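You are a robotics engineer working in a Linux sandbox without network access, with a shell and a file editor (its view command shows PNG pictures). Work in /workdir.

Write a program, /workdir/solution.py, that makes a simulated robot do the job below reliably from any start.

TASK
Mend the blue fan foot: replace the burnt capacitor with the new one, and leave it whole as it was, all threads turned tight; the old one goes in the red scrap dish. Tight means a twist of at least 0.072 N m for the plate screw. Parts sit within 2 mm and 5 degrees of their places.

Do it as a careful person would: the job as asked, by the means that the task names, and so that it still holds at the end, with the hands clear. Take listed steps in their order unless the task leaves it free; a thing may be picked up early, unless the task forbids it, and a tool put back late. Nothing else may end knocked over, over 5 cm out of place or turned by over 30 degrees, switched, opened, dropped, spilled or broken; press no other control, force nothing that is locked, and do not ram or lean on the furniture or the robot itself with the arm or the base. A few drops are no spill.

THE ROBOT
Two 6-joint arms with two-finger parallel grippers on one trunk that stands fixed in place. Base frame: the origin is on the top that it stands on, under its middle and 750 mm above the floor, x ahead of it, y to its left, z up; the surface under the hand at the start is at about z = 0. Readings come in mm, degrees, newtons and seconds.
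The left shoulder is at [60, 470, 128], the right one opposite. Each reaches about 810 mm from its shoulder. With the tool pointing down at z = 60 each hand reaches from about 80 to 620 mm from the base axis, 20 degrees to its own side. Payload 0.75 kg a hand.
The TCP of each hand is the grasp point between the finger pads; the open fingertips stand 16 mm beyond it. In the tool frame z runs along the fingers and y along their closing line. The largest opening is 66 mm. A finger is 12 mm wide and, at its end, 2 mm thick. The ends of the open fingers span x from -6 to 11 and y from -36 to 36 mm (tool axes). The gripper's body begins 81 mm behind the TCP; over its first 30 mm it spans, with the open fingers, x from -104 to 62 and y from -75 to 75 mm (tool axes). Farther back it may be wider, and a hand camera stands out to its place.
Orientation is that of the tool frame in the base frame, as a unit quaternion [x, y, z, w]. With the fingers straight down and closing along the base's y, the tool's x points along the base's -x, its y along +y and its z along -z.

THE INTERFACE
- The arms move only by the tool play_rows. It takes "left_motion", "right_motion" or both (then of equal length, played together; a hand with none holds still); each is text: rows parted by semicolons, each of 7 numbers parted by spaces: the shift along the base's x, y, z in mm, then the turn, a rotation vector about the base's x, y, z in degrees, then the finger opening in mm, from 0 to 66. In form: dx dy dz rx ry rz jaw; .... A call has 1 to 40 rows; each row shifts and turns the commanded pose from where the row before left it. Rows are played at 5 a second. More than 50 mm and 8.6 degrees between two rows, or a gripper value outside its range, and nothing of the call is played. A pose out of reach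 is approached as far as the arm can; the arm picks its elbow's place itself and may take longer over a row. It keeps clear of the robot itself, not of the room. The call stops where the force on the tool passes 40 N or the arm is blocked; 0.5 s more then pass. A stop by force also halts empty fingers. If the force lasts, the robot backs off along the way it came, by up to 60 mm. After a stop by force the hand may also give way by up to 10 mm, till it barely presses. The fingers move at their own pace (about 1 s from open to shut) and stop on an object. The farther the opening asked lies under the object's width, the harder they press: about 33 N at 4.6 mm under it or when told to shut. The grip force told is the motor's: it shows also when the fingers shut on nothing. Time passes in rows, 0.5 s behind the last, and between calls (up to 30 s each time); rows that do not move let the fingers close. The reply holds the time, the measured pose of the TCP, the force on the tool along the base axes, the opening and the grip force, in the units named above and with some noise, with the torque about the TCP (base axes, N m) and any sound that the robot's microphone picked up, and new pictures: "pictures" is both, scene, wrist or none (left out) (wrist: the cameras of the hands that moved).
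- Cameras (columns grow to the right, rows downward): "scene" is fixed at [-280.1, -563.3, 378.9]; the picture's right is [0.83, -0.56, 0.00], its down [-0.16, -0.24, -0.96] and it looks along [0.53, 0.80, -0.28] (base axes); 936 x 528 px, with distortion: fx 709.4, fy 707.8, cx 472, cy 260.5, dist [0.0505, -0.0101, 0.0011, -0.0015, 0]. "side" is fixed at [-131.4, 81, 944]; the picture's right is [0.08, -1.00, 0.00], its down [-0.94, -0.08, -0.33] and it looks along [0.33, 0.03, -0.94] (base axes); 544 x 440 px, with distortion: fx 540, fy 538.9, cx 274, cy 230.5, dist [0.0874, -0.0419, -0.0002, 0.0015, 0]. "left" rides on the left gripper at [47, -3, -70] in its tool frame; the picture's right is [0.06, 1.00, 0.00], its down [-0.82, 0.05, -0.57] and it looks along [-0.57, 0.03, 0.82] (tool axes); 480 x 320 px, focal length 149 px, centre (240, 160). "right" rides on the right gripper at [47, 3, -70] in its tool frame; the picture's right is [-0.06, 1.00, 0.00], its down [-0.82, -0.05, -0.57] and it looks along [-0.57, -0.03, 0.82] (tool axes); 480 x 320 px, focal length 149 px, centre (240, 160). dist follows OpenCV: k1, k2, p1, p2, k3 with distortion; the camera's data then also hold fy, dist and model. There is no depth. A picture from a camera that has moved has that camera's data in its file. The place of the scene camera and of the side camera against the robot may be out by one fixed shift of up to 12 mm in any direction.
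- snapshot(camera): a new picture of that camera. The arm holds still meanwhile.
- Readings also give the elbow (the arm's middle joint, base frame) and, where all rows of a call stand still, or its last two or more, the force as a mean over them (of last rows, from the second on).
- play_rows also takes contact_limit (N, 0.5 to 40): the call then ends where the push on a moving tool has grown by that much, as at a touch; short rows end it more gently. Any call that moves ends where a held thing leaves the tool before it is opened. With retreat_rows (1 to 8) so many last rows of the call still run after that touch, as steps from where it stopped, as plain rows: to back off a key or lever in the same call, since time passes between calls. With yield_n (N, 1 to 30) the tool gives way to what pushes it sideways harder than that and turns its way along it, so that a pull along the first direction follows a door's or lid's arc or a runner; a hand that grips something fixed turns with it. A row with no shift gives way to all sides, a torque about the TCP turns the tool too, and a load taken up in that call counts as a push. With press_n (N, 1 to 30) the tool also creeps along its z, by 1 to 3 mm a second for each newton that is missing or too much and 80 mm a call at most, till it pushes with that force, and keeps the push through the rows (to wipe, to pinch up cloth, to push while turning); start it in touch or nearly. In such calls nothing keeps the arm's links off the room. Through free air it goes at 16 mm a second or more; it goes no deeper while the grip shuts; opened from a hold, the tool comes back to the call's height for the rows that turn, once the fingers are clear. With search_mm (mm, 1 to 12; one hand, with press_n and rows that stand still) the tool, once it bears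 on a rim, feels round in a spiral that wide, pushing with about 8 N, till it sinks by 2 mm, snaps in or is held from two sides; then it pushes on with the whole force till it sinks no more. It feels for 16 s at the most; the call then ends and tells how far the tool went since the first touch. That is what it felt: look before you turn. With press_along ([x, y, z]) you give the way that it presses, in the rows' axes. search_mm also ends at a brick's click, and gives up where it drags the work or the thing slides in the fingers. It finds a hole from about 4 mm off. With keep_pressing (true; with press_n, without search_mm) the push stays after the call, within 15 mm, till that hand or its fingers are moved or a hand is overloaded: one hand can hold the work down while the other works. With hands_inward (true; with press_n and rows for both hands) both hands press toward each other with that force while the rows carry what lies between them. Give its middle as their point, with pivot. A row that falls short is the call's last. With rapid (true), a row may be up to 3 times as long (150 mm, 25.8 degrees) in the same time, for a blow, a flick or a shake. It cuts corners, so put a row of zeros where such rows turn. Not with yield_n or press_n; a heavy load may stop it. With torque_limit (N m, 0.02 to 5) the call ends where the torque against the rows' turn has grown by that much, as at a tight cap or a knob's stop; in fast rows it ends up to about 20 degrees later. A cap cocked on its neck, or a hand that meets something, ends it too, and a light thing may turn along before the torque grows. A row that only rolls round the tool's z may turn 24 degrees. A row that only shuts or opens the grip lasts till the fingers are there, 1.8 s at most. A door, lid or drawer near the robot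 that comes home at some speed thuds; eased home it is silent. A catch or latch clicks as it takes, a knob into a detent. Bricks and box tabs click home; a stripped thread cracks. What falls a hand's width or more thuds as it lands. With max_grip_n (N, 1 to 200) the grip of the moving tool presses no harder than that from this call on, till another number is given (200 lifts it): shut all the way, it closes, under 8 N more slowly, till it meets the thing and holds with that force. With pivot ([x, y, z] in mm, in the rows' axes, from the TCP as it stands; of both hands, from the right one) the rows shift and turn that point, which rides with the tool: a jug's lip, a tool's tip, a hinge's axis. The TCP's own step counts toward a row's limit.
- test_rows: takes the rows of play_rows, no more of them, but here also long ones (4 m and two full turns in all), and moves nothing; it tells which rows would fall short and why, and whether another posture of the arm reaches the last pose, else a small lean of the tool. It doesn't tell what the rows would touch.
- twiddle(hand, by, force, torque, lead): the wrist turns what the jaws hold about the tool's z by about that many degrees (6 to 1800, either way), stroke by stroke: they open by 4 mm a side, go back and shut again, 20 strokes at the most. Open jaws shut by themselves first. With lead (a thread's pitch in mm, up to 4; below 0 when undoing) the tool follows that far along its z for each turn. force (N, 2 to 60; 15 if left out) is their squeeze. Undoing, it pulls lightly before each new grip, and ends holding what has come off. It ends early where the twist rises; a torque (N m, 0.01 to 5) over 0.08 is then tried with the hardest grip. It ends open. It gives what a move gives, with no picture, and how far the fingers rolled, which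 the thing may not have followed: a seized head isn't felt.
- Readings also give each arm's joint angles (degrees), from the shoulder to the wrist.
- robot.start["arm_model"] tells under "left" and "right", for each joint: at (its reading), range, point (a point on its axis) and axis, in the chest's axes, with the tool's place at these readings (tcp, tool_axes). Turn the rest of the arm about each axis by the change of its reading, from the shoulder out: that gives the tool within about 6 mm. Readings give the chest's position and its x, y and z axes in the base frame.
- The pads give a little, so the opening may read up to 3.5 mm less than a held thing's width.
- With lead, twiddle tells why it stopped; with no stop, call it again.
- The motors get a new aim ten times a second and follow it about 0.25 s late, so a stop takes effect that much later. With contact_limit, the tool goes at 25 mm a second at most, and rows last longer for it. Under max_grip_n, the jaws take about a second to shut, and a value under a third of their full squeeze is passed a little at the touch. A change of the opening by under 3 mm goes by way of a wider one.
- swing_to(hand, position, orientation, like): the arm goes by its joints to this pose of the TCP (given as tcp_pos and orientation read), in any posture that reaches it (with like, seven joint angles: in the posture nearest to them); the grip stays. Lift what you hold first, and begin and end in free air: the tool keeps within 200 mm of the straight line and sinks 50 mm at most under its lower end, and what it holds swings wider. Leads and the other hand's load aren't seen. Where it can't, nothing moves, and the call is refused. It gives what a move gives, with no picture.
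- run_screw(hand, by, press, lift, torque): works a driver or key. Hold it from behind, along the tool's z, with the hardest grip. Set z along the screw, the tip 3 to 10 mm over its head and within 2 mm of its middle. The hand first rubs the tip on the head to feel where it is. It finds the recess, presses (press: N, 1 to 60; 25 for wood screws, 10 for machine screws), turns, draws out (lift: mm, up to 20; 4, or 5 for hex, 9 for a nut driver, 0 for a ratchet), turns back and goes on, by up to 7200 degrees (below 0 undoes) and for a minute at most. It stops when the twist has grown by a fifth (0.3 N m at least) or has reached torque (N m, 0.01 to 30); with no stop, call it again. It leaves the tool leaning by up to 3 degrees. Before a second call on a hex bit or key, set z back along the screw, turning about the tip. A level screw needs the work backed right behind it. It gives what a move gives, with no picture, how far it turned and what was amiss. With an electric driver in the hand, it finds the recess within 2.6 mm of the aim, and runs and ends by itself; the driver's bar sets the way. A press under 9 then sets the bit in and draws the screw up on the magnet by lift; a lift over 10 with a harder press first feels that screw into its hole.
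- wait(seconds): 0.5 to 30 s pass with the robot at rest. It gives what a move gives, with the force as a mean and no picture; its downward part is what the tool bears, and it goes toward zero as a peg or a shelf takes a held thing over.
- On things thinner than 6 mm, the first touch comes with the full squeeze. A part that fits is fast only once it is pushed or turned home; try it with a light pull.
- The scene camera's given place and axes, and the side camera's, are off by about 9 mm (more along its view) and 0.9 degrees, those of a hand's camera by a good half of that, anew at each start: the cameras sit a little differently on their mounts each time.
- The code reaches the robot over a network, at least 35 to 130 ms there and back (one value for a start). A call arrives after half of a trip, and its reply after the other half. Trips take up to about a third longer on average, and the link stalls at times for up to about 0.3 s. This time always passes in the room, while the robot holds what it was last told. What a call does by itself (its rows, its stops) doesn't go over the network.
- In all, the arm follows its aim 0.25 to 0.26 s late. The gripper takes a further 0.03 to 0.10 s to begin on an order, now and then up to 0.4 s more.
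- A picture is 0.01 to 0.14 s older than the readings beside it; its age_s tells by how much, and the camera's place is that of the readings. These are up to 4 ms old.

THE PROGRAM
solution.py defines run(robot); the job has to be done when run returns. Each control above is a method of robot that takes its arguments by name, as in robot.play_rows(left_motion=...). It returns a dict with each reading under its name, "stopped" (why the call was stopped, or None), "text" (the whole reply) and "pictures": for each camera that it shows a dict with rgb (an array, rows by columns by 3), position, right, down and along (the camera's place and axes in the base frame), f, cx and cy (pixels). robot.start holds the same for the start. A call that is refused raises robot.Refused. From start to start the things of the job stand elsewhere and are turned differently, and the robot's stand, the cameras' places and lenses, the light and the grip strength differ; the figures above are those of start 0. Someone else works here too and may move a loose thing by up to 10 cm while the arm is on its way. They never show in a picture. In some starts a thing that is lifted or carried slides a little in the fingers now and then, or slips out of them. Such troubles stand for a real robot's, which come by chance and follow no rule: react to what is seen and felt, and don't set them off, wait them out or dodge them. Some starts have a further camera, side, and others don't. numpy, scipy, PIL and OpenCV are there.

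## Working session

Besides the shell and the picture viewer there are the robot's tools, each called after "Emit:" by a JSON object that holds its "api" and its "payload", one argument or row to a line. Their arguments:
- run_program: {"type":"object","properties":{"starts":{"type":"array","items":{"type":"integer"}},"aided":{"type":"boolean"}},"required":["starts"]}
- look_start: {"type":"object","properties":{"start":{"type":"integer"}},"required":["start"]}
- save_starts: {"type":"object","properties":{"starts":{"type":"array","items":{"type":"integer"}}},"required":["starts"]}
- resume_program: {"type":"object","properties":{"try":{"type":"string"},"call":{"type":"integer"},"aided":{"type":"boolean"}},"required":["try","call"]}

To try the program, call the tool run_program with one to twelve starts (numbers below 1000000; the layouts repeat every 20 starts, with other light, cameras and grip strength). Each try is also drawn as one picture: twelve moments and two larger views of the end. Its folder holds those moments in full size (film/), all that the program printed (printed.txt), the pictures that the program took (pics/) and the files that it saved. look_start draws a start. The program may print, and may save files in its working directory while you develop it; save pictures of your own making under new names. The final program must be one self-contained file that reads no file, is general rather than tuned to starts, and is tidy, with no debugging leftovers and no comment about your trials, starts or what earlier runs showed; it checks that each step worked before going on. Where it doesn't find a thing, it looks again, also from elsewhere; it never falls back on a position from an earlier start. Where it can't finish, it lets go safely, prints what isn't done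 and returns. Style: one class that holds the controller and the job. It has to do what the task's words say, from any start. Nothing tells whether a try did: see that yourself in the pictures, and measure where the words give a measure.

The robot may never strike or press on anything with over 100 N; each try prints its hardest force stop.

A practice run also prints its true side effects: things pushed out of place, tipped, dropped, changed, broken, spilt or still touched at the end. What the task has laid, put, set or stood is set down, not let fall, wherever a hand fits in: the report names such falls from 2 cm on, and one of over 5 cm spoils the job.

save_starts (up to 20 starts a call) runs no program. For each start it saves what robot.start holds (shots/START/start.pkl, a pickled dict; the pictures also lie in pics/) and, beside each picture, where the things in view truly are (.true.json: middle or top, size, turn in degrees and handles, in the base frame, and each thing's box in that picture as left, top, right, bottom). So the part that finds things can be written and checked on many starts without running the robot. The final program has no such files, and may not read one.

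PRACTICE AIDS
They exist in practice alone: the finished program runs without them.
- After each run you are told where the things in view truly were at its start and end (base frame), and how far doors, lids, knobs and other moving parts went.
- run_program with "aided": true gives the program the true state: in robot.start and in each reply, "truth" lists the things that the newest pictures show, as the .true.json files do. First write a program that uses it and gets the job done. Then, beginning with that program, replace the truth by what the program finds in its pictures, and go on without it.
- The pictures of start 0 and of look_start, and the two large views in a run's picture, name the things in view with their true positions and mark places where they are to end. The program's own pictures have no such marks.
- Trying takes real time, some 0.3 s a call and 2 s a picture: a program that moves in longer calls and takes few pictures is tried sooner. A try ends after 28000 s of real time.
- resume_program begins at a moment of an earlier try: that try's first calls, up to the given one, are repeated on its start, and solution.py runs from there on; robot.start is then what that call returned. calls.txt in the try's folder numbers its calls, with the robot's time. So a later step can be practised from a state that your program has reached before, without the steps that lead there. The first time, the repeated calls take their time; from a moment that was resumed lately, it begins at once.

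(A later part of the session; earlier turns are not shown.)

Emit:
{"api": "run_program", "payload": {
  "starts": [0,4,8],
  "aided": true
}}

```text
start 0: the program ran to its end; ended at 241 s after 130 calls; force stops 0; side effects: none; picture: runs/009_start0/film.png
truly, at the start (base frame, mm): bottom plate middle [185.0, 30.0, 55.0], turned -90.0 degrees; new capacitor middle [141.0, -163.0, 21.0], turned 171.0 degrees; plate screw middle [130.0, 85.0, 47.0], turned -90.0 degrees; plate screw middle [240.0, 85.0, 47.0], turned -90.0 degrees; plate screw middle [130.0, -25.0, 47.0], turned -90.0 degrees; plate screw middle [240.0, -25.0, 47.0], turned -90.0 degrees; red scrap dish top [255.0, 215.0, 12.0], turned -90.0 degrees; cross screwdriver middle [255.0, -175.0, 112.0], turned 173.0 degrees; blue fan foot middle [185.0, 30.0, 30.0], turned -90.0 degrees; fan foot leaflet middle [462.0, 77.0, 133.0], turned -86.0 degrees; repair tray middle [185.0, 30.0, 42.0], turned -90.0 degrees; red scrap dish middle [255.0, 215.0, 17.0], turned -90.0 degrees
truly, at the end (base frame, mm): bottom plate middle [185.0, 30.0, 55.0], turned -90.0 degrees; new capacitor middle [141.0, -163.0, 21.0], turned 171.0 degrees; plate screw middle [130.0, 85.0, 47.0], turned -90.0 degrees; plate screw middle [240.0, 85.0, 47.0], turned -90.0 degrees; plate screw middle [130.0, -25.0, 47.0], turned -90.0 degrees; plate screw middle [240.0, -25.0, 47.0], turned -90.0 degrees; red scrap dish top [255.0, 215.0, 12.0], turned -90.0 degrees; blue fan foot middle [185.0, 30.0, 30.0], turned -90.0 degrees; repair tray middle [185.0, 30.0, 42.0], turned -90.0 degrees; red scrap dish middle [255.0, 215.0, 17.0], turned -90.0 degrees; cross screwdriver middle [255.0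, -175.0, 112.0], turned 173.0 degrees; fan foot leaflet middle [462.0, 77.0, 133.0], turned -86.0 degrees
mount 0.8805970149253731 foot 0.9732824427480916
#11 look left 0.94 [-0.40 -1.37  0.44  0.54  0.02  0.00]
#13 look left 0.87 [-3.38 -2.42 -0.70 -0.53  0.48 -0.21]
#15 look left 0.96 [ 2.53  0.28  0.27  0.23 -0.46  0.16]
#17 look left 0.93 [ 0.69  0.89 -0.18  0.17 -0.07  0.01]
[  -1.61    0.22   -0.37    2.49   -1.56   -1.77 -197.75  -24.70    0.62]
(55, 55, 85) [1.69 1.26 0.62 0.92 2.10 1.69] [ 0.73  0.37 -1.80 -0.05 -0.26 -0.21]
(55, 55, 75) [3.31 1.29 0.66 0.74 1.02 0.84] [-0.26  0.27  0.59  0.19  0.01 -0.32]
(-55, 55, 85) [1.86 2.13 0.25 0.77 1.09 1.39] [ 0.16  1.36 -0.06  0.29 -0.12  0.33]
(-55, 55, 75) [1.17 0.49 0.91 0.54 0.21 0.48] [-0.50  0.07 -0.43  0.10 -0.15 -0.18]
(-54, 55, 75) [1.27 0.49 0.43 0.33 0.84 1.21] [-0.31  0.73 -1.31  0.16  0.05 -0.18]
(0, 0, 100) [2.24 2.04 2.56 1.02 0.95 0.83] [-0.28 -0.10  0.78 -0.10  0.08 -0.01]
(0, 0, 90) [0.78 1.58 1.93 1.32 1.27 0.59] [-0.18  0.51 -0.84  0.16  0.12 -0.02]
[[ 0.16 -0.30 -0.87 -0.54  0.08  0.29]
 [ 0.31  0.71  0.44  0.09  0.07  0.21]]
mount 0.8283582089552238 foot 0.9393063583815029
#75 look right 0.93 [ 0.81  1.55 -0.15 -0.55 -0.18 -0.01]
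#77 look right 0.89 [-4.49  3.59  0.06  0.43  0.11  0.13]
#79 look right 0.96 [ 2.63  0.61  0.57 -0.34 -0.43  0.00]
#81 look right 0.91 [ 0.86 -0.83 -0.22 -0.22  0.02 -0.13]
[  -1.66    0.39   -0.61    1.34    1.86   -5.59 -190.89  -33.96   -0.08]
(55, 55, 85) [4.71 3.46 0.45 0.57 0.20 0.51] [-0.05  0.05 -0.65 -0.14  0.12 -0.38]
(55, 55, 75) [3.46 2.62 1.17 0.37 0.64 0.28] [-0.19 -0.22 -0.24 -0.05  0.15 -0.05]
(-55, 55, 85) [1.82 1.61 0.57 0.50 0.61 0.77] [ 0.30  0.25 -0.13 -0.00 -0.02  0.16]
(-55, 55, 75) [1.14 1.42 0.60 0.52 1.49 2.67] [-0.43 -2.13 -1.36 -0.46  0.11 -0.01]
(-54, 55, 75) [1.01 0.86 0.84 1.02 1.06 0.31] [ 0.15  0.04 -0.00 -0.07 -0.10 -0.04]
(0, 0, 100) [1.39 2.58 3.16 2.04 1.90 1.58] [ 0.23 -0.63  1.40 -0.04  0.03 -0.02]
(0, 0, 90) [1.12 1.98 1.54 2.22 2.19 2.03] [ 0.45  0.61  1.23  0.28 -0.32 -0.07]
[[ 0.48 -0.32 -0.14 -1.35 -0.87  0.87]
 [ 0.32  0.83  0.47  0.11  0.15  0.14]]

start 4: the program ran to its end; ended at 241 s after 130 calls; force stops 0; side effects: none; picture: runs/009_start4/film.png
truly, at the start (base frame, mm): bottom plate middle [185.0, 30.0, 55.0], turned -90.0 degrees; new capacitor middle [141.0, -118.0, 21.0], turned -107.0 degrees; red scrap dish top [255.0, 215.0, 12.0], turned -90.0 degrees; blue work shorts middle [390.0, -455.0, 29.0], its own corners (two of the hem, then the upper outer ends) [[356.0, -501.0, 2.0], [452.0, -490.0, 1.0], [458.0, -496.0, 35.0], [391.0, -542.0, 1.0]], the middle of its top edge [479.0, -444.0, 55.0], 24% lying open; cross screwdriver middle [257.0, -175.0, 112.0], turned 176.0 degrees; red scrap dish middle [255.0, 215.0, 17.0], turned -90.0 degrees; fan foot leaflet middle [440.0, 93.0, 133.0], turned -94.0 degrees
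truly, at the end (base frame, mm): bottom plate middle [185.0, 30.0, 55.0], turned -90.0 degrees; new capacitor middle [141.0, -118.0, 21.0], turned -107.0 degrees; plate screw middle [130.0, 85.0, 47.0], turned -90.0 degrees; plate screw middle [240.0, 85.0, 47.0], turned -90.0 degrees; plate screw middle [130.0, -25.0, 47.0], turned -90.0 degrees; plate screw middle [240.0, -25.0, 47.0], turned -90.0 degrees; red scrap dish top [255.0, 215.0, 12.0], turned -90.0 degrees; blue fan foot middle [185.0, 30.0, 30.0], turned -90.0 degrees; repair tray middle [185.0, 30.0, 42.0], turned -90.0 degrees; red scrap dish middle [255.0, 215.0, 17.0], turned -90.0 degrees; cross screwdriver middle [257.0, -175.0, 112.0], turned 176.0 degrees; fan foot leaflet middle [440.0, 93.0, 133.0], turned -94.0 degrees
mount 0.8694029850746269 foot 0.9428571428571428
#11 look left 0.92 [-0.49 -1.57 -0.41  0.41 -0.30 -0.03]
#13 look left 0.94 [-2.82 -2.36 -0.00 -0.45  0.34 -0.15]
#15 look left 0.93 [ 3.40 -2.59  1.22  0.32 -0.59  0.12]
#17 look left 0.92 [ 0.98  1.24 -0.11  0.16 -0.07  0.05]
[  -0.04    0.61   -0.14   -4.04    0.03   -1.13 -195.69  -31.81    0.17]
(55, 55, 85) [0.97 0.71 0.64 1.25 0.14 1.60] [-0.69  1.33 -0.22  0.28  0.10  0.02]
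(55, 55, 75) [0.83 0.95 0.96 0.87 0.85 0.65] [-0.43 -0.31  0.28  0.02  0.01 -0.02]
(-55, 55, 85) [2.88 0.22 1.25 0.39 1.52 1.16] [ 0.28 -0.83 -0.15  0.02  0.13 -0.07]
(-55, 55, 75) [2.07 0.74 0.32 1.07 1.09 2.38] [ 0.17 -0.31 -2.50  0.10  0.05 -0.35]
(-54, 55, 75) [1.25 1.16 0.33 2.00 1.00 0.22] [-0.03  0.05 -0.30 -0.08  0.04  0.01]
(0, 0, 100) [3.83 4.16 2.66 1.89 0.67 0.62] [ 0.51  0.21 -0.47  0.03 -0.06 -0.00]
(0, 0, 90) [1.27 0.68 0.56 0.95 1.31 1.91] [ 0.48  1.29 -0.08  0.34  0.13  0.10]
[[ 0.19 -0.21 -0.67 -0.51  0.29  0.46]
 [ 0.37  0.64  0.36  0.05  0.10  0.28]]
mount 0.8208955223880597 foot 0.8290598290598291
#75 look right 0.90 [ 1.11 -0.09  0.12 -0.26  0.14 -0.04]
#77 look right 0.89 [-4.00  2.64 -0.16  0.09 -0.14  0.11]
#79 look right 0.92 [ 3.33  3.91  0.79 -0.29 -0.34 -0.09]
#81 look right 0.92 [ 1.72 -0.66 -0.46 -0.08  0.24 -0.10]
[  -2.26    0.35   -0.25    2.87    0.61   -1.82 -195.25  -35.46   -0.29]
(55, 55, 85) [1.78 2.43 2.43 4.44 1.25 0.68] [-0.26  0.18 -0.73  0.14  0.08 -0.03]
(55, 55, 75) [1.33 2.64 1.41 0.57 0.95 2.11] [-0.06  2.00 -0.14  0.34 -0.04 -0.04]
(-55, 55, 85) [1.99 1.47 1.42 0.70 0.99 1.43] [-0.13 -1.07  0.46 -0.42  0.01 -0.02]
(-55, 55, 75) [2.05 1.55 0.50 0.66 0.70 1.21] [-0.20 -0.51  0.48 -0.29  0.04 -0.03]
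(-54, 55, 75) [2.65 0.93 1.71 1.95 1.82 1.05] [ 0.48  0.76 -0.95 -0.07 -0.08  0.20]
(0, 0, 100) [2.13 3.28 1.41 3.81 0.47 3.01] [ 0.25  1.75  2.22  0.35 -0.04  0.01]
(0, 0, 90) [0.46 1.15 2.42 1.29 1.35 1.95] [-0.39 -0.98 -1.66 -0.33  0.11  0.03]
[[ 0.26 -0.34 -0.91 -0.20  0.30  0.51]
 [ 0.26  0.69  0.50  0.03  0.14  0.28]]

start 8: the program crashed; ended at 134 s after 73 calls; force stops 0; side effects: none; picture: runs/009_start8/film.png
truly, at the start (base frame, mm): bottom plate middle [185.0, 80.0, 55.0], turned -90.0 degrees; new capacitor middle [183.0, -119.0, 21.0], turned 70.0 degrees; plate screw middle [130.0, 135.0, 47.0], turned -90.0 degrees; plate screw middle [240.0, 135.0, 47.0], turned -90.0 degrees; plate screw middle [130.0, 25.0, 47.0], turned -90.0 degrees; plate screw middle [240.0, 25.0, 47.0], turned -90.0 degrees; red scrap dish top [217.0, 218.0, 12.0], turned 5.0 degrees; blue work shorts middle [390.0, -405.0, 29.0], its own corners (two of the hem, then the upper outer ends) [[356.0, -451.0, 2.0], [452.0, -440.0, 1.0], [458.0, -446.0, 35.0], [391.0, -492.0, 1.0]], the middle of its top edge [479.0, -394.0, 55.0], 24% lying open; fan foot leaflet middle [473.0, 156.0, 133.0], turned -78.0 degrees; red scrap dish middle [217.0, 218.0, 17.0], turned 5.0 degrees; cross screwdriver middle [257.0, -125.0, 112.0], turned 176.0 degrees; blue fan foot middle [185.0, 80.0, 30.0], turned -90.0 degrees; repair tray middle [185.0, 80.0, 42.0], turned -90.0 degrees
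truly, at the end (base frame, mm): bottom plate middle [185.0, 80.0, 55.0], turned -90.0 degrees; new capacitor middle [183.0, -119.0, 21.0], turned 70.0 degrees; plate screw middle [130.0, 135.0, 47.0], turned -90.0 degrees; plate screw middle [240.0, 135.0, 47.0], turned -90.0 degrees; plate screw middle [130.0, 25.0, 47.0], turned -90.0 degrees; plate screw middle [240.0, 25.0, 47.0], turned -90.0 degrees; red scrap dish top [217.0, 218.0, 12.0], turned 5.0 degrees; cross screwdriver middle [257.0, -125.0, 112.0], turned 176.0 degrees; blue fan foot middle [185.0, 80.0, 30.0], turned -90.0 degrees; repair tray middle [185.0, 80.0, 42.0], turned -90.0 degrees; red scrap dish middle [217.0, 218.0, 17.0], turned 5.0 degrees; fan foot leaflet middle [473.0, 156.0, 133.0], turned -78.0 degrees
mount 0.8731343283582089 foot 0.9663461538461539
#11 look left 0.93 [-3.81 -4.67 -1.36  1.75 -1.65 -0.07]
#13 look left 0.90 [-3.34 -2.61  0.02 -0.47  0.20 -0.18]
#15 look left 0.95 [ 3.16 -1.38  0.78  0.46 -0.48  0.06]
#17 look left 0.97 [ 1.02  1.10 -0.20  0.10 -0.10  0.06]
[  -0.84    0.39   -0.29   -0.87   -0.21    0.82 -194.22  -77.95    0.27]
(55, 55, 85) [1.40 1.19 0.75 0.41 1.18 0.50] [ 0.24  0.53 -0.01  0.06  0.07 -0.06]
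(55, 55, 75) [1.48 1.15 1.30 0.85 0.70 1.28] [ 0.90 -0.39 -0.38 -0.16 -0.15  0.06]
(-55, 55, 85) [1.34 1.41 1.11 0.74 0.80 1.58] [-0.71  0.01  1.24 -0.03  0.06 -0.05]
(-55, 55, 75) [1.36 0.87 1.34 0.61 0.98 0.57] [-0.38  0.40  0.06  0.11  0.07 -0.20]
(-54, 55, 75) [0.97 0.48 1.13 0.36 0.45 0.72] [ 0.63 -0.02 -0.33 -0.07 -0.14  0.10]
(0, 0, 100) [2.29 1.03 1.57 0.66 0.91 1.07] [ 0.73 -0.48  0.05 -0.19 -0.18  0.36]
(0, 0, 90) [1.59 0.68 0.50 0.53 0.36 0.46] [ 0.45 -0.18  0.27 -0.09 -0.14 -0.19]
[[ 0.33 -0.12 -0.45 -0.70  0.15  0.45]
 [ 0.35  0.43  0.30  0.05  0.11  0.36]]
mount 0.8283582089552238 foot 0.8851963746223565
Traceback (most recent call last):
  File "solution.py", line 493, in run
    try: main(d)
         ~~~~^^^
  File "solution.py", line 498, in main
    d.calibrate(a); print(a.offsets)
    ~~~~~~~~~~~^^^
  File "solution.py", line 445, in calibrate
    self.move(arm, upright(spot, yaw + turn * arm.side))
    ~~~~~~~~~^^^^^^^^^^^^^^^^^^^^^^^^^^^^^^^^^^^^^^^^^^^
  File "solution.py", line 246, in move
    raise RuntimeError(f"a pose is out of the {arm.name} arm's reach")
RuntimeError: a pose is out of the right arm's reach
```

```bash
cd /workdir; for f in runs/009*/printed.txt; do head -15 $f; done
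```

```text
mount 0.8805970149253731 foot 0.9732824427480916
#11 look left 0.94 [-0.40 -1.37  0.44  0.54  0.02  0.00]
#13 look left 0.87 [-3.38 -2.42 -0.70 -0.53  0.48 -0.21]
#15 look left 0.96 [ 2.53  0.28  0.27  0.23 -0.46  0.16]
#17 look left 0.93 [ 0.69  0.89 -0.18  0.17 -0.07  0.01]
[  -1.61    0.22   -0.37    2.49   -1.56   -1.77 -197.75  -24.70    0.62]
(55, 55, 85) [1.69 1.26 0.62 0.92 2.10 1.69] [ 0.73  0.37 -1.80 -0.05 -0.26 -0.21]
(55, 55, 75) [3.31 1.29 0.66 0.74 1.02 0.84] [-0.26  0.27  0.59  0.19  0.01 -0.32]
(-55, 55, 85) [1.86 2.13 0.25 0.77 1.09 1.39] [ 0.16  1.36 -0.06  0.29 -0.12  0.33]
(-55, 55, 75) [1.17 0.49 0.91 0.54 0.21 0.48] [-0.50  0.07 -0.43  0.10 -0.15 -0.18]
(-54, 55, 75) [1.27 0.49 0.43 0.33 0.84 1.21] [-0.31  0.73 -1.31  0.16  0.05 -0.18]
(0, 0, 100) [2.24 2.04 2.56 1.02 0.95 0.83] [-0.28 -0.10  0.78 -0.10  0.08 -0.01]
(0, 0, 90) [0.78 1.58 1.93 1.32 1.27 0.59] [-0.18  0.51 -0.84  0.16  0.12 -0.02]
[[ 0.16 -0.30 -0.87 -0.54  0.08  0.29]
 [ 0.31  0.71  0.44  0.09  0.07  0.21]]
mount 0.8694029850746269 foot 0.9428571428571428
#11 look left 0.92 [-0.49 -1.57 -0.41  0.41 -0.30 -0.03]
#13 look left 0.94 [-2.82 -2.36 -0.00 -0.45  0.34 -0.15]
#15 look left 0.93 [ 3.40 -2.59  1.22  0.32 -0.59  0.12]
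#17 look left 0.92 [ 0.98  1.24 -0.11  0.16 -0.07  0.05]
[  -0.04    0.61   -0.14   -4.04    0.03   -1.13 -195.69  -31.81    0.17]
(55, 55, 85) [0.97 0.71 0.64 1.25 0.14 1.60] [-0.69  1.33 -0.22  0.28  0.10  0.02]
(55, 55, 75) [0.83 0.95 0.96 0.87 0.85 0.65] [-0.43 -0.31  0.28  0.02  0.01 -0.02]
(-55, 55, 85) [2.88 0.22 1.25 0.39 1.52 1.16] [ 0.28 -0.83 -0.15  0.02  0.13 -0.07]
(-55, 55, 75) [2.07 0.74 0.32 1.07 1.09 2.38] [ 0.17 -0.31 -2.50  0.10  0.05 -0.35]
(-54, 55, 75) [1.25 1.16 0.33 2.00 1.00 0.22] [-0.03  0.05 -0.30 -0.08  0.04  0.01]
(0, 0, 100) [3.83 4.16 2.66 1.89 0.67 0.62] [ 0.51  0.21 -0.47  0.03 -0.06 -0.00]
(0, 0, 90) [1.27 0.68 0.56 0.95 1.31 1.91] [ 0.48  1.29 -0.08  0.34  0.13  0.10]
[[ 0.19 -0.21 -0.67 -0.51  0.29  0.46]
 [ 0.37  0.64  0.36  0.05  0.10  0.28]]
mount 0.8731343283582089 foot 0.9663461538461539
#11 look left 0.93 [-3.81 -4.67 -1.36  1.75 -1.65 -0.07]
#13 look left 0.90 [-3.34 -2.61  0.02 -0.47  0.20 -0.18]
#15 look left 0.95 [ 3.16 -1.38  0.78  0.46 -0.48  0.06]
#17 look left 0.97 [ 1.02  1.10 -0.20  0.10 -0.10  0.06]
[  -0.84    0.39   -0.29   -0.87   -0.21    0.82 -194.22  -77.95    0.27]
(55, 55, 85) [1.40 1.19 0.75 0.41 1.18 0.50] [ 0.24  0.53 -0.01  0.06  0.07 -0.06]
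(55, 55, 75) [1.48 1.15 1.30 0.85 0.70 1.28] [ 0.90 -0.39 -0.38 -0.16 -0.15  0.06]
(-55, 55, 85) [1.34 1.41 1.11 0.74 0.80 1.58] [-0.71  0.01  1.24 -0.03  0.06 -0.05]
(-55, 55, 75) [1.36 0.87 1.34 0.61 0.98 0.57] [-0.38  0.40  0.06  0.11  0.07 -0.20]
(-54, 55, 75) [0.97 0.48 1.13 0.36 0.45 0.72] [ 0.63 -0.02 -0.33 -0.07 -0.14  0.10]
(0, 0, 100) [2.29 1.03 1.57 0.66 0.91 1.07] [ 0.73 -0.48  0.05 -0.19 -0.18  0.36]
(0, 0, 90) [1.59 0.68 0.50 0.53 0.36 0.46] [ 0.45 -0.18  0.27 -0.09 -0.14 -0.19]
[[ 0.33 -0.12 -0.45 -0.70  0.15  0.45]
 [ 0.35  0.43  0.30  0.05  0.11  0.36]]
```

```bash
cd /workdir && ls && cat mk.sh && cat src/00_head.py src/10_arm.py
```

```text
__pycache__
core.py
dev.py
dev2.py
devwrap.py
e.py
exp1.py
exp2.py
exp3.py
exp4.py
exp5.py
mk.sh
mont.py
pics
plot.py
runs
shots
solution.py
src
start0
tmp
vis.py
#!/bin/bash
# mk.sh [experiment file]: build solution.py
cd /workdir
cat src/*.py > core.py
if [ -n "$1" ]; then cat core.py devwrap.py $1 > solution.py; else cp core.py solution.py; fi
python3 -m py_compile solution.py; date
"""Replace the capacitor in the blue fan foot.

All places are in the work frame: its origin lies on the table under the middle
of the foot, its axes run along the foot's sides. Each hand learns how its joint
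readings map to that frame from what its own camera sees of the foot's rim.
Lengths are in mm, angles in degrees.
"""
from types import SimpleNamespace

import cv2
import numpy as np
from scipy import ndimage
from scipy.spatial.transform import Rotation

# The parts.
MAT_Z, RIM_Z, PLATE_Z, RIB_Z = 8.0, 52.0, 51.0, 61.0
SCREW_AT, HEAD_HEIGHT, PITCH = 55.0, 3.1, 0.7
CAPACITOR = np.array([37.0, 15.0, 25.0])

# The hand: straight edges and the outline of one finger, with y counted from its pad.
TIP = 15.0
FINGER_EDGES = np.array([
    [[13.96, 23.03, -33.42], [4.12, 0.76, 16.3]], [[7.81, 0.1, 14.7], [-1.74, -0.07, 14.99]],
    [[-4.75, -0.28, 17.22], [-29.81, 6.75, -52.09]], [[-0.15, 6.1, -20.23], [5.86, 6.07, -43.11]],
    [[6.33, 6.37, -44.49], [15.35, 7.59, -54.1]], [[14.85, 7.69, -56.49], [3.68, 7.55, -56.57]]])
FINGER_OUTLINE = np.array([[5, 0, 16], [-4, 0, 16], [-35, 7, -66], [-35, 7, -85],
                           [-35, 300, -85], [14, 300, -33], [14, 23, -33]], float)
JOINT_FRICTION = np.array([0.28, 0.4, 0.3, 0.15, 0.25, 0.35])
POSE_SCATTER = np.array([0.3, 0.3, 0.3, 0.1, 0.1, 0.1])


def frame(position=(0, 0, 0), turn=(0, 0, 0)):
    """A 4 x 4 pose from a position and a rotation vector."""
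    pose = np.eye(4)
    pose[:3, :3] = cv2.Rodrigues(np.radians(np.array(turn, float)))[0]
    pose[:3, 3] = position
    return pose


def upright(position, yaw):
    """The tool pointing down, with its camera looking toward yaw."""
    return frame(position, (0, 0, yaw)) @ frame(turn=(0, 180, 0))


def nudge(pose, step):
    """The pose shifted and turned by six numbers given in the outer axes."""
    moved = frame(turn=step[3:6]) @ pose
    moved[:3, 3] = pose[:3, 3] + step[:3]
    return moved


def gap(goal, pose):
    """The step that nudges pose to goal."""
    turn = Rotation.from_matrix(goal[:3, :3] @ pose[:3, :3].T).as_rotvec(degrees=True)
    return np.r_[goal[:3, 3] - pose[:3, 3], turn]


def place(pose, points):
    return np.asarray(points, float) @ pose[:3, :3].T + pose[:3, 3]


def wrap(angle, period=360.0):
    return (angle + period / 2) % period - period / 2


def rounded_square(half, radius, z, step=3.0):
    """Points on a level square with round corners, and their outward normals."""
    flat = half - radius
    side = np.linspace(-flat, flat, int(2 * flat / step))
    arc = np.linspace(0, np.pi / 2, int(radius * np.pi / 2 / step) + 2)[1:-1]
    normals = np.vstack([np.tile([1.0, 0, 0], (len(side), 1)), np.c_[np.cos(arc), np.sin(arc), 0 * arc]])
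    points = radius * normals + [flat, 0, z]
    points[:, 1] += np.r_[side, np.full(len(arc), flat)]
    turns = [frame(turn=(0, 0, a)) for a in (0, 90, 180, 270)]
    return np.vstack([place(t, points) for t in turns]), np.vstack([place(t, normals) for t in turns])


def robust_step(residuals, x, prior):
    """One Gauss-Newton step with Cauchy weights; prior is the information that holds x at zero."""
    r = residuals(x)
    jac = np.array([(residuals(x + 1e-3 * e) - r) / 1e-3 for e in np.eye(len(x))]).T
    dx = np.zeros(len(x))
    for _ in range(8):
        weighted = jac.T / (1 + (r + jac @ dx) ** 2)
        information = weighted @ jac + prior
        dx = -np.linalg.solve(information, weighted @ r + prior @ x)
    return x + dx, r + jac @ dx, information


def project(view, camera, points):
    local = (np.asarray(points, float) - camera[:3, 3]) @ camera[:3, :3]
    return view.centre + view.f * local[..., :2] / np.maximum(local[..., 2:], 1e-3)


def back_project(view, camera, pixels, z):
    flat = (np.asarray(pixels, float) - view.centre) / view.f
    rays = np.concatenate([flat, np.ones(flat.shape[:-1] + (1,))], -1) @ camera[:3, :3].T
    return camera[:3, 3] + rays * (z - camera[2, 3]) / np.minimum(rays[..., 2:], -1e-3)


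def sample(image, pixels):
    return ndimage.map_coordinates(image, [pixels[..., 1], pixels[..., 0]], order=1, mode="nearest")


def edge_pixels(view, camera, points, tangents):
    """Where points of an edge fall in the picture, and the edge's unit normals there."""
    pixels = project(view, camera, points)
    along = project(view, camera, points + 0.1 * tangents) - pixels
    along /= np.linalg.norm(along, axis=1, keepdims=True) + 1e-12
    return pixels, np.c_[along[:, 1], -along[:, 0]]


def find_edges(image, pixels, normals, reach):
    """The steepest rise of the image within reach along each normal: its place and its slope."""
    steps = np.arange(-reach - 1, reach + 1.01, 0.25)
    line = pixels[:, None] + steps[:, None] * normals[:, None]
    aside = np.c_[-normals[:, 1], normals[:, 0]][:, None]
    profile = sum(sample(image, line + k * aside) for k in (-1, 0, 1)) / 3
    slope = 4 * ndimage.gaussian_filter1d(profile, 2.5, axis=1, order=1, mode="nearest")
    row = np.arange(len(pixels))
    at = np.argmax((slope * np.exp(-0.5 * (steps / reach) ** 2))[:, 4:-4], axis=1) + 4
    for _ in range(3):
        at = at + (slope[row, at + 1] > slope[row, at]) - 1 * (slope[row, at - 1] > slope[row, at])
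    before, peak, after = slope[row, at - 1], slope[row, at], slope[row, at + 1]
    offset = steps[at] + 0.125 * np.clip((before - after) / np.minimum(before - 2 * peak + after, -1e-9), -2, 2)
    return pixels + offset[:, None] * normals, np.where(abs(offset) < reach, peak, 0)


class FanFootRepair:
    """The controller of both arms, and the job."""

    def __init__(self, robot):
        self.robot = robot
        self.reply = robot.start
        self.right = self.make_arm("right", -1)
        self.left = self.make_arm("left", 1)

    # ------------------------------------------------------------------ the arms

    def make_arm(self, name, side):
        model = self.robot.start["arm_model"][name]
        chest = np.array(self.robot.start["chest position"], float)
        axes = np.array(model["axis"], float)
        real = np.linalg.norm(axes, axis=1) > 0.5
        tool, mount = frame(chest + model["tcp"]), frame((47.2, -2.8 * side, -70.9))
        tool[:3, :3] = Rotation.from_matrix(np.array(model["tool_axes"]).T).as_matrix()
        mount[:3, :3] = Rotation.from_euler("ZXZ", [-90 - 3.45 * side, 35.1, 180], degrees=True).as_matrix()
        arm = SimpleNamespace(
            name=name, side=side, real=real, tool=tool, mount=mount,
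            axes=axes[real] / np.linalg.norm(axes[real], axis=1, keepdims=True),
            points=np.array(model["point"])[real] + chest, rest=np.array(model["at"])[real],
            limits=np.array(model["range"])[real], jaw=66.0,
            # What to add to the six joint readings, and then to the position, to reach the work frame.
            offsets=np.zeros(9), doubt=np.diag([4, 0.4, 0.4, 3, 3, 4, 60, 60, 2.0]) ** 2,
            # For each joint: how far it rests from its command, and the half width of its friction band.
            lag=np.c_[np.zeros(6), JOINT_FRICTION], lag_doubt=np.tile(np.diag([0.3, 0.1]) ** 2, (6, 1, 1)))
        self.read(arm)
        arm.command = self.forward(arm, arm.joints)[0]
        return arm

    @staticmethod
    def forward(arm, joints):
        """The tool's pose at these joint angles, and how it changes with each of them."""
        pose, axes, points = np.eye(4), [], []
        for axis, point, angle in zip(arm.axes, arm.points, joints - arm.rest):
            axes.append(pose[:3, :3] @ axis)
            points.append(place(pose, point))
            link = frame(turn=axis * angle)
            link[:3, 3] = point - link[:3, :3] @ point
            pose = pose @ link
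        pose = pose @ arm.tool
        return pose, np.c_[np.radians(np.cross(axes, pose[:3, 3] - points)), axes].T

    def inverse(self, arm, goal, joints):
        """The joint angles for a pose, found from nearby ones; None if it is out of reach."""
        for _ in range(30):
            pose, jac = self.forward(arm, joints)
            miss = gap(goal, pose)
            if np.abs(miss).max() < 0.004:
                within = (joints > arm.limits[:, 0] + 1) & (joints < arm.limits[:, 1] - 1)
                return joints if within.all() else None
            step = np.linalg.solve(jac.T @ jac + 1e-4 * np.eye(6), jac.T @ miss)
            joints = joints + step * min(1.0, 15 / np.abs(step).max())
        return None

    def read(self, arm):
        """Take over the last reply; the tool's pose refines the rounded joint readings."""
        joints = np.array(self.reply[arm.name + "_joint angles"], float)[arm.real]
        told = frame(self.reply[arm.name + "_tcp_pos"])
        told[:3, :3] = Rotation.from_quat(self.reply[arm.name + "_orientation"]).as_matrix()
        pose, jac = self.forward(arm, joints)
        arm.joints = joints + np.linalg.solve(jac.T @ jac + 2 * np.eye(6), jac.T @ gap(told, pose))
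        arm.opening = self.reply[arm.name + "_opening"]
        arm.force = np.array(self.reply[arm.name + "_force"], float)
        arm.moment = np.array(self.reply[arm.name + "_moment"], float)

    def pose(self, arm):
        """Where the tool is in the work frame."""
        return frame(arm.offsets[6:]) @ self.forward(arm, arm.joints + arm.offsets[:6])[0]

    def joints_for(self, arm, goal, near):
        """The joint readings at which the tool has this pose in the work frame, or None."""
        joints = self.inverse(arm, frame(-arm.offsets[6:]) @ goal, near + arm.offsets[:6])
        return None if joints is None else joints - arm.offsets[:6]

    def play(self, arm, rows, **options):
        """Play rows of (step, opening) and keep track of the command; False if the robot stopped."""
        for first in range(0, len(rows), 40):
            batch = rows[first:first + 40]
            text = "; ".join(" ".join(f"{v:.4f}" for v in (*step, jaw)) for step, jaw in batch)
            self.reply = self.robot.play_rows(**{arm.name + "_motion": text}, **options)
            self.read(self.left)
            self.read(self.right)
            for step, arm.jaw in batch:
                arm.command = nudge(arm.command, step)
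            if self.reply["stopped"]:
                arm.command = self.forward(arm, arm.joints)[0]
                arm.lag[:, 0] = 0
                arm.lag_doubt[:, 0, 0] += 0.3 ** 2
                return False
        return True

    def rows_through(self, arm, commands, jaw):
        """Rows that lead the command through these sets of joint angles."""
        rows, last = [], arm.command
        for joints in commands:
            pose = self.forward(arm, joints)[0]
            step = gap(pose, last)
            parts = int(max(np.linalg.norm(step[:3]) / 48, np.linalg.norm(step[3:]) / 8.4)) + 1
            rows += [(step / parts, jaw)] * parts
            last = pose
        return rows

    def move(self, arm, goal, speed=30.0, jaw=None, learn=True):
        """Go straight to a pose. Each joint's command leads by its friction, and drops that lead at the end."""
        start, before = self.pose(arm), arm.joints
        way = gap(goal, start)
        count = int(max(np.linalg.norm(way[:3]) / speed, np.linalg.norm(way[3:]) / 7)) + 1
        shares = np.arange(1.0, count + 1)
        if np.abs(way).max() / count > 3:
            shares = np.r_[0.3, shares[:-1], count - 0.4, count - 0.12, count]
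        path, signs, commands = [before], np.zeros(6), []
        for share in shares / count:
            path.append(self.joints_for(arm, nudge(start, share * way), path[-1]))
            if path[-1] is None:
                raise RuntimeError(f"a pose is out of the {arm.name} arm's reach")
            change = path[-1] - path[-2]
            signs = np.where(abs(change) > 0.02 / len(shares), np.sign(change), signs)
            commands.append(path[-1] + arm.lag[:, 0] + signs * arm.lag[:, 1])
        peak = commands[-1]
        commands += [peak, peak, path[-1] + arm.lag[:, 0]]
        if not self.play(arm, self.rows_through(arm, commands, arm.jaw if jaw is None else jaw)):
            return False
        length = np.linalg.norm(way)
        arm.lag_doubt[:, 0, 0] += (0.02 + 0.001 * length) ** 2
        arm.lag_doubt[:, 1, 1] += 0.01 ** 2
        for joint in np.flatnonzero(signs) if learn else ():
            self.learn_lag(arm, joint, signs[joint], peak[joint] - arm.joints[joint], 0.04 + 0.002 * length)
        return True

    @staticmethod
    def learn_lag(arm, joint, sign, lag, noise):
        row, doubt = np.array([1.0, sign]), arm.lag_doubt[joint]
        gain = doubt @ row / (row @ doubt @ row + noise ** 2)
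        arm.lag[joint] += gain * np.clip(lag - row @ arm.lag[joint], -0.8, 0.8)
        arm.lag[joint] = np.clip(arm.lag[joint], [-3, 0], [3, 1])
        doubt -= np.outer(gain, row @ doubt)

    def settle(self, arm, goal, within=0.5, tries=8, **options):
        """Move, and correct until the readings agree with the goal; False if they never do."""
        for _ in range(tries):
            if not self.move(arm, goal, **options):
                return False
            miss = gap(goal, self.pose(arm))
            if np.linalg.norm(miss[:3]) < within and np.linalg.norm(miss[3:]) < within:
                return True
        return False

    def set_jaw(self, arm, jaw, **options):
        return self.play(arm, [(np.zeros(6), jaw)] * 2, **options)
```

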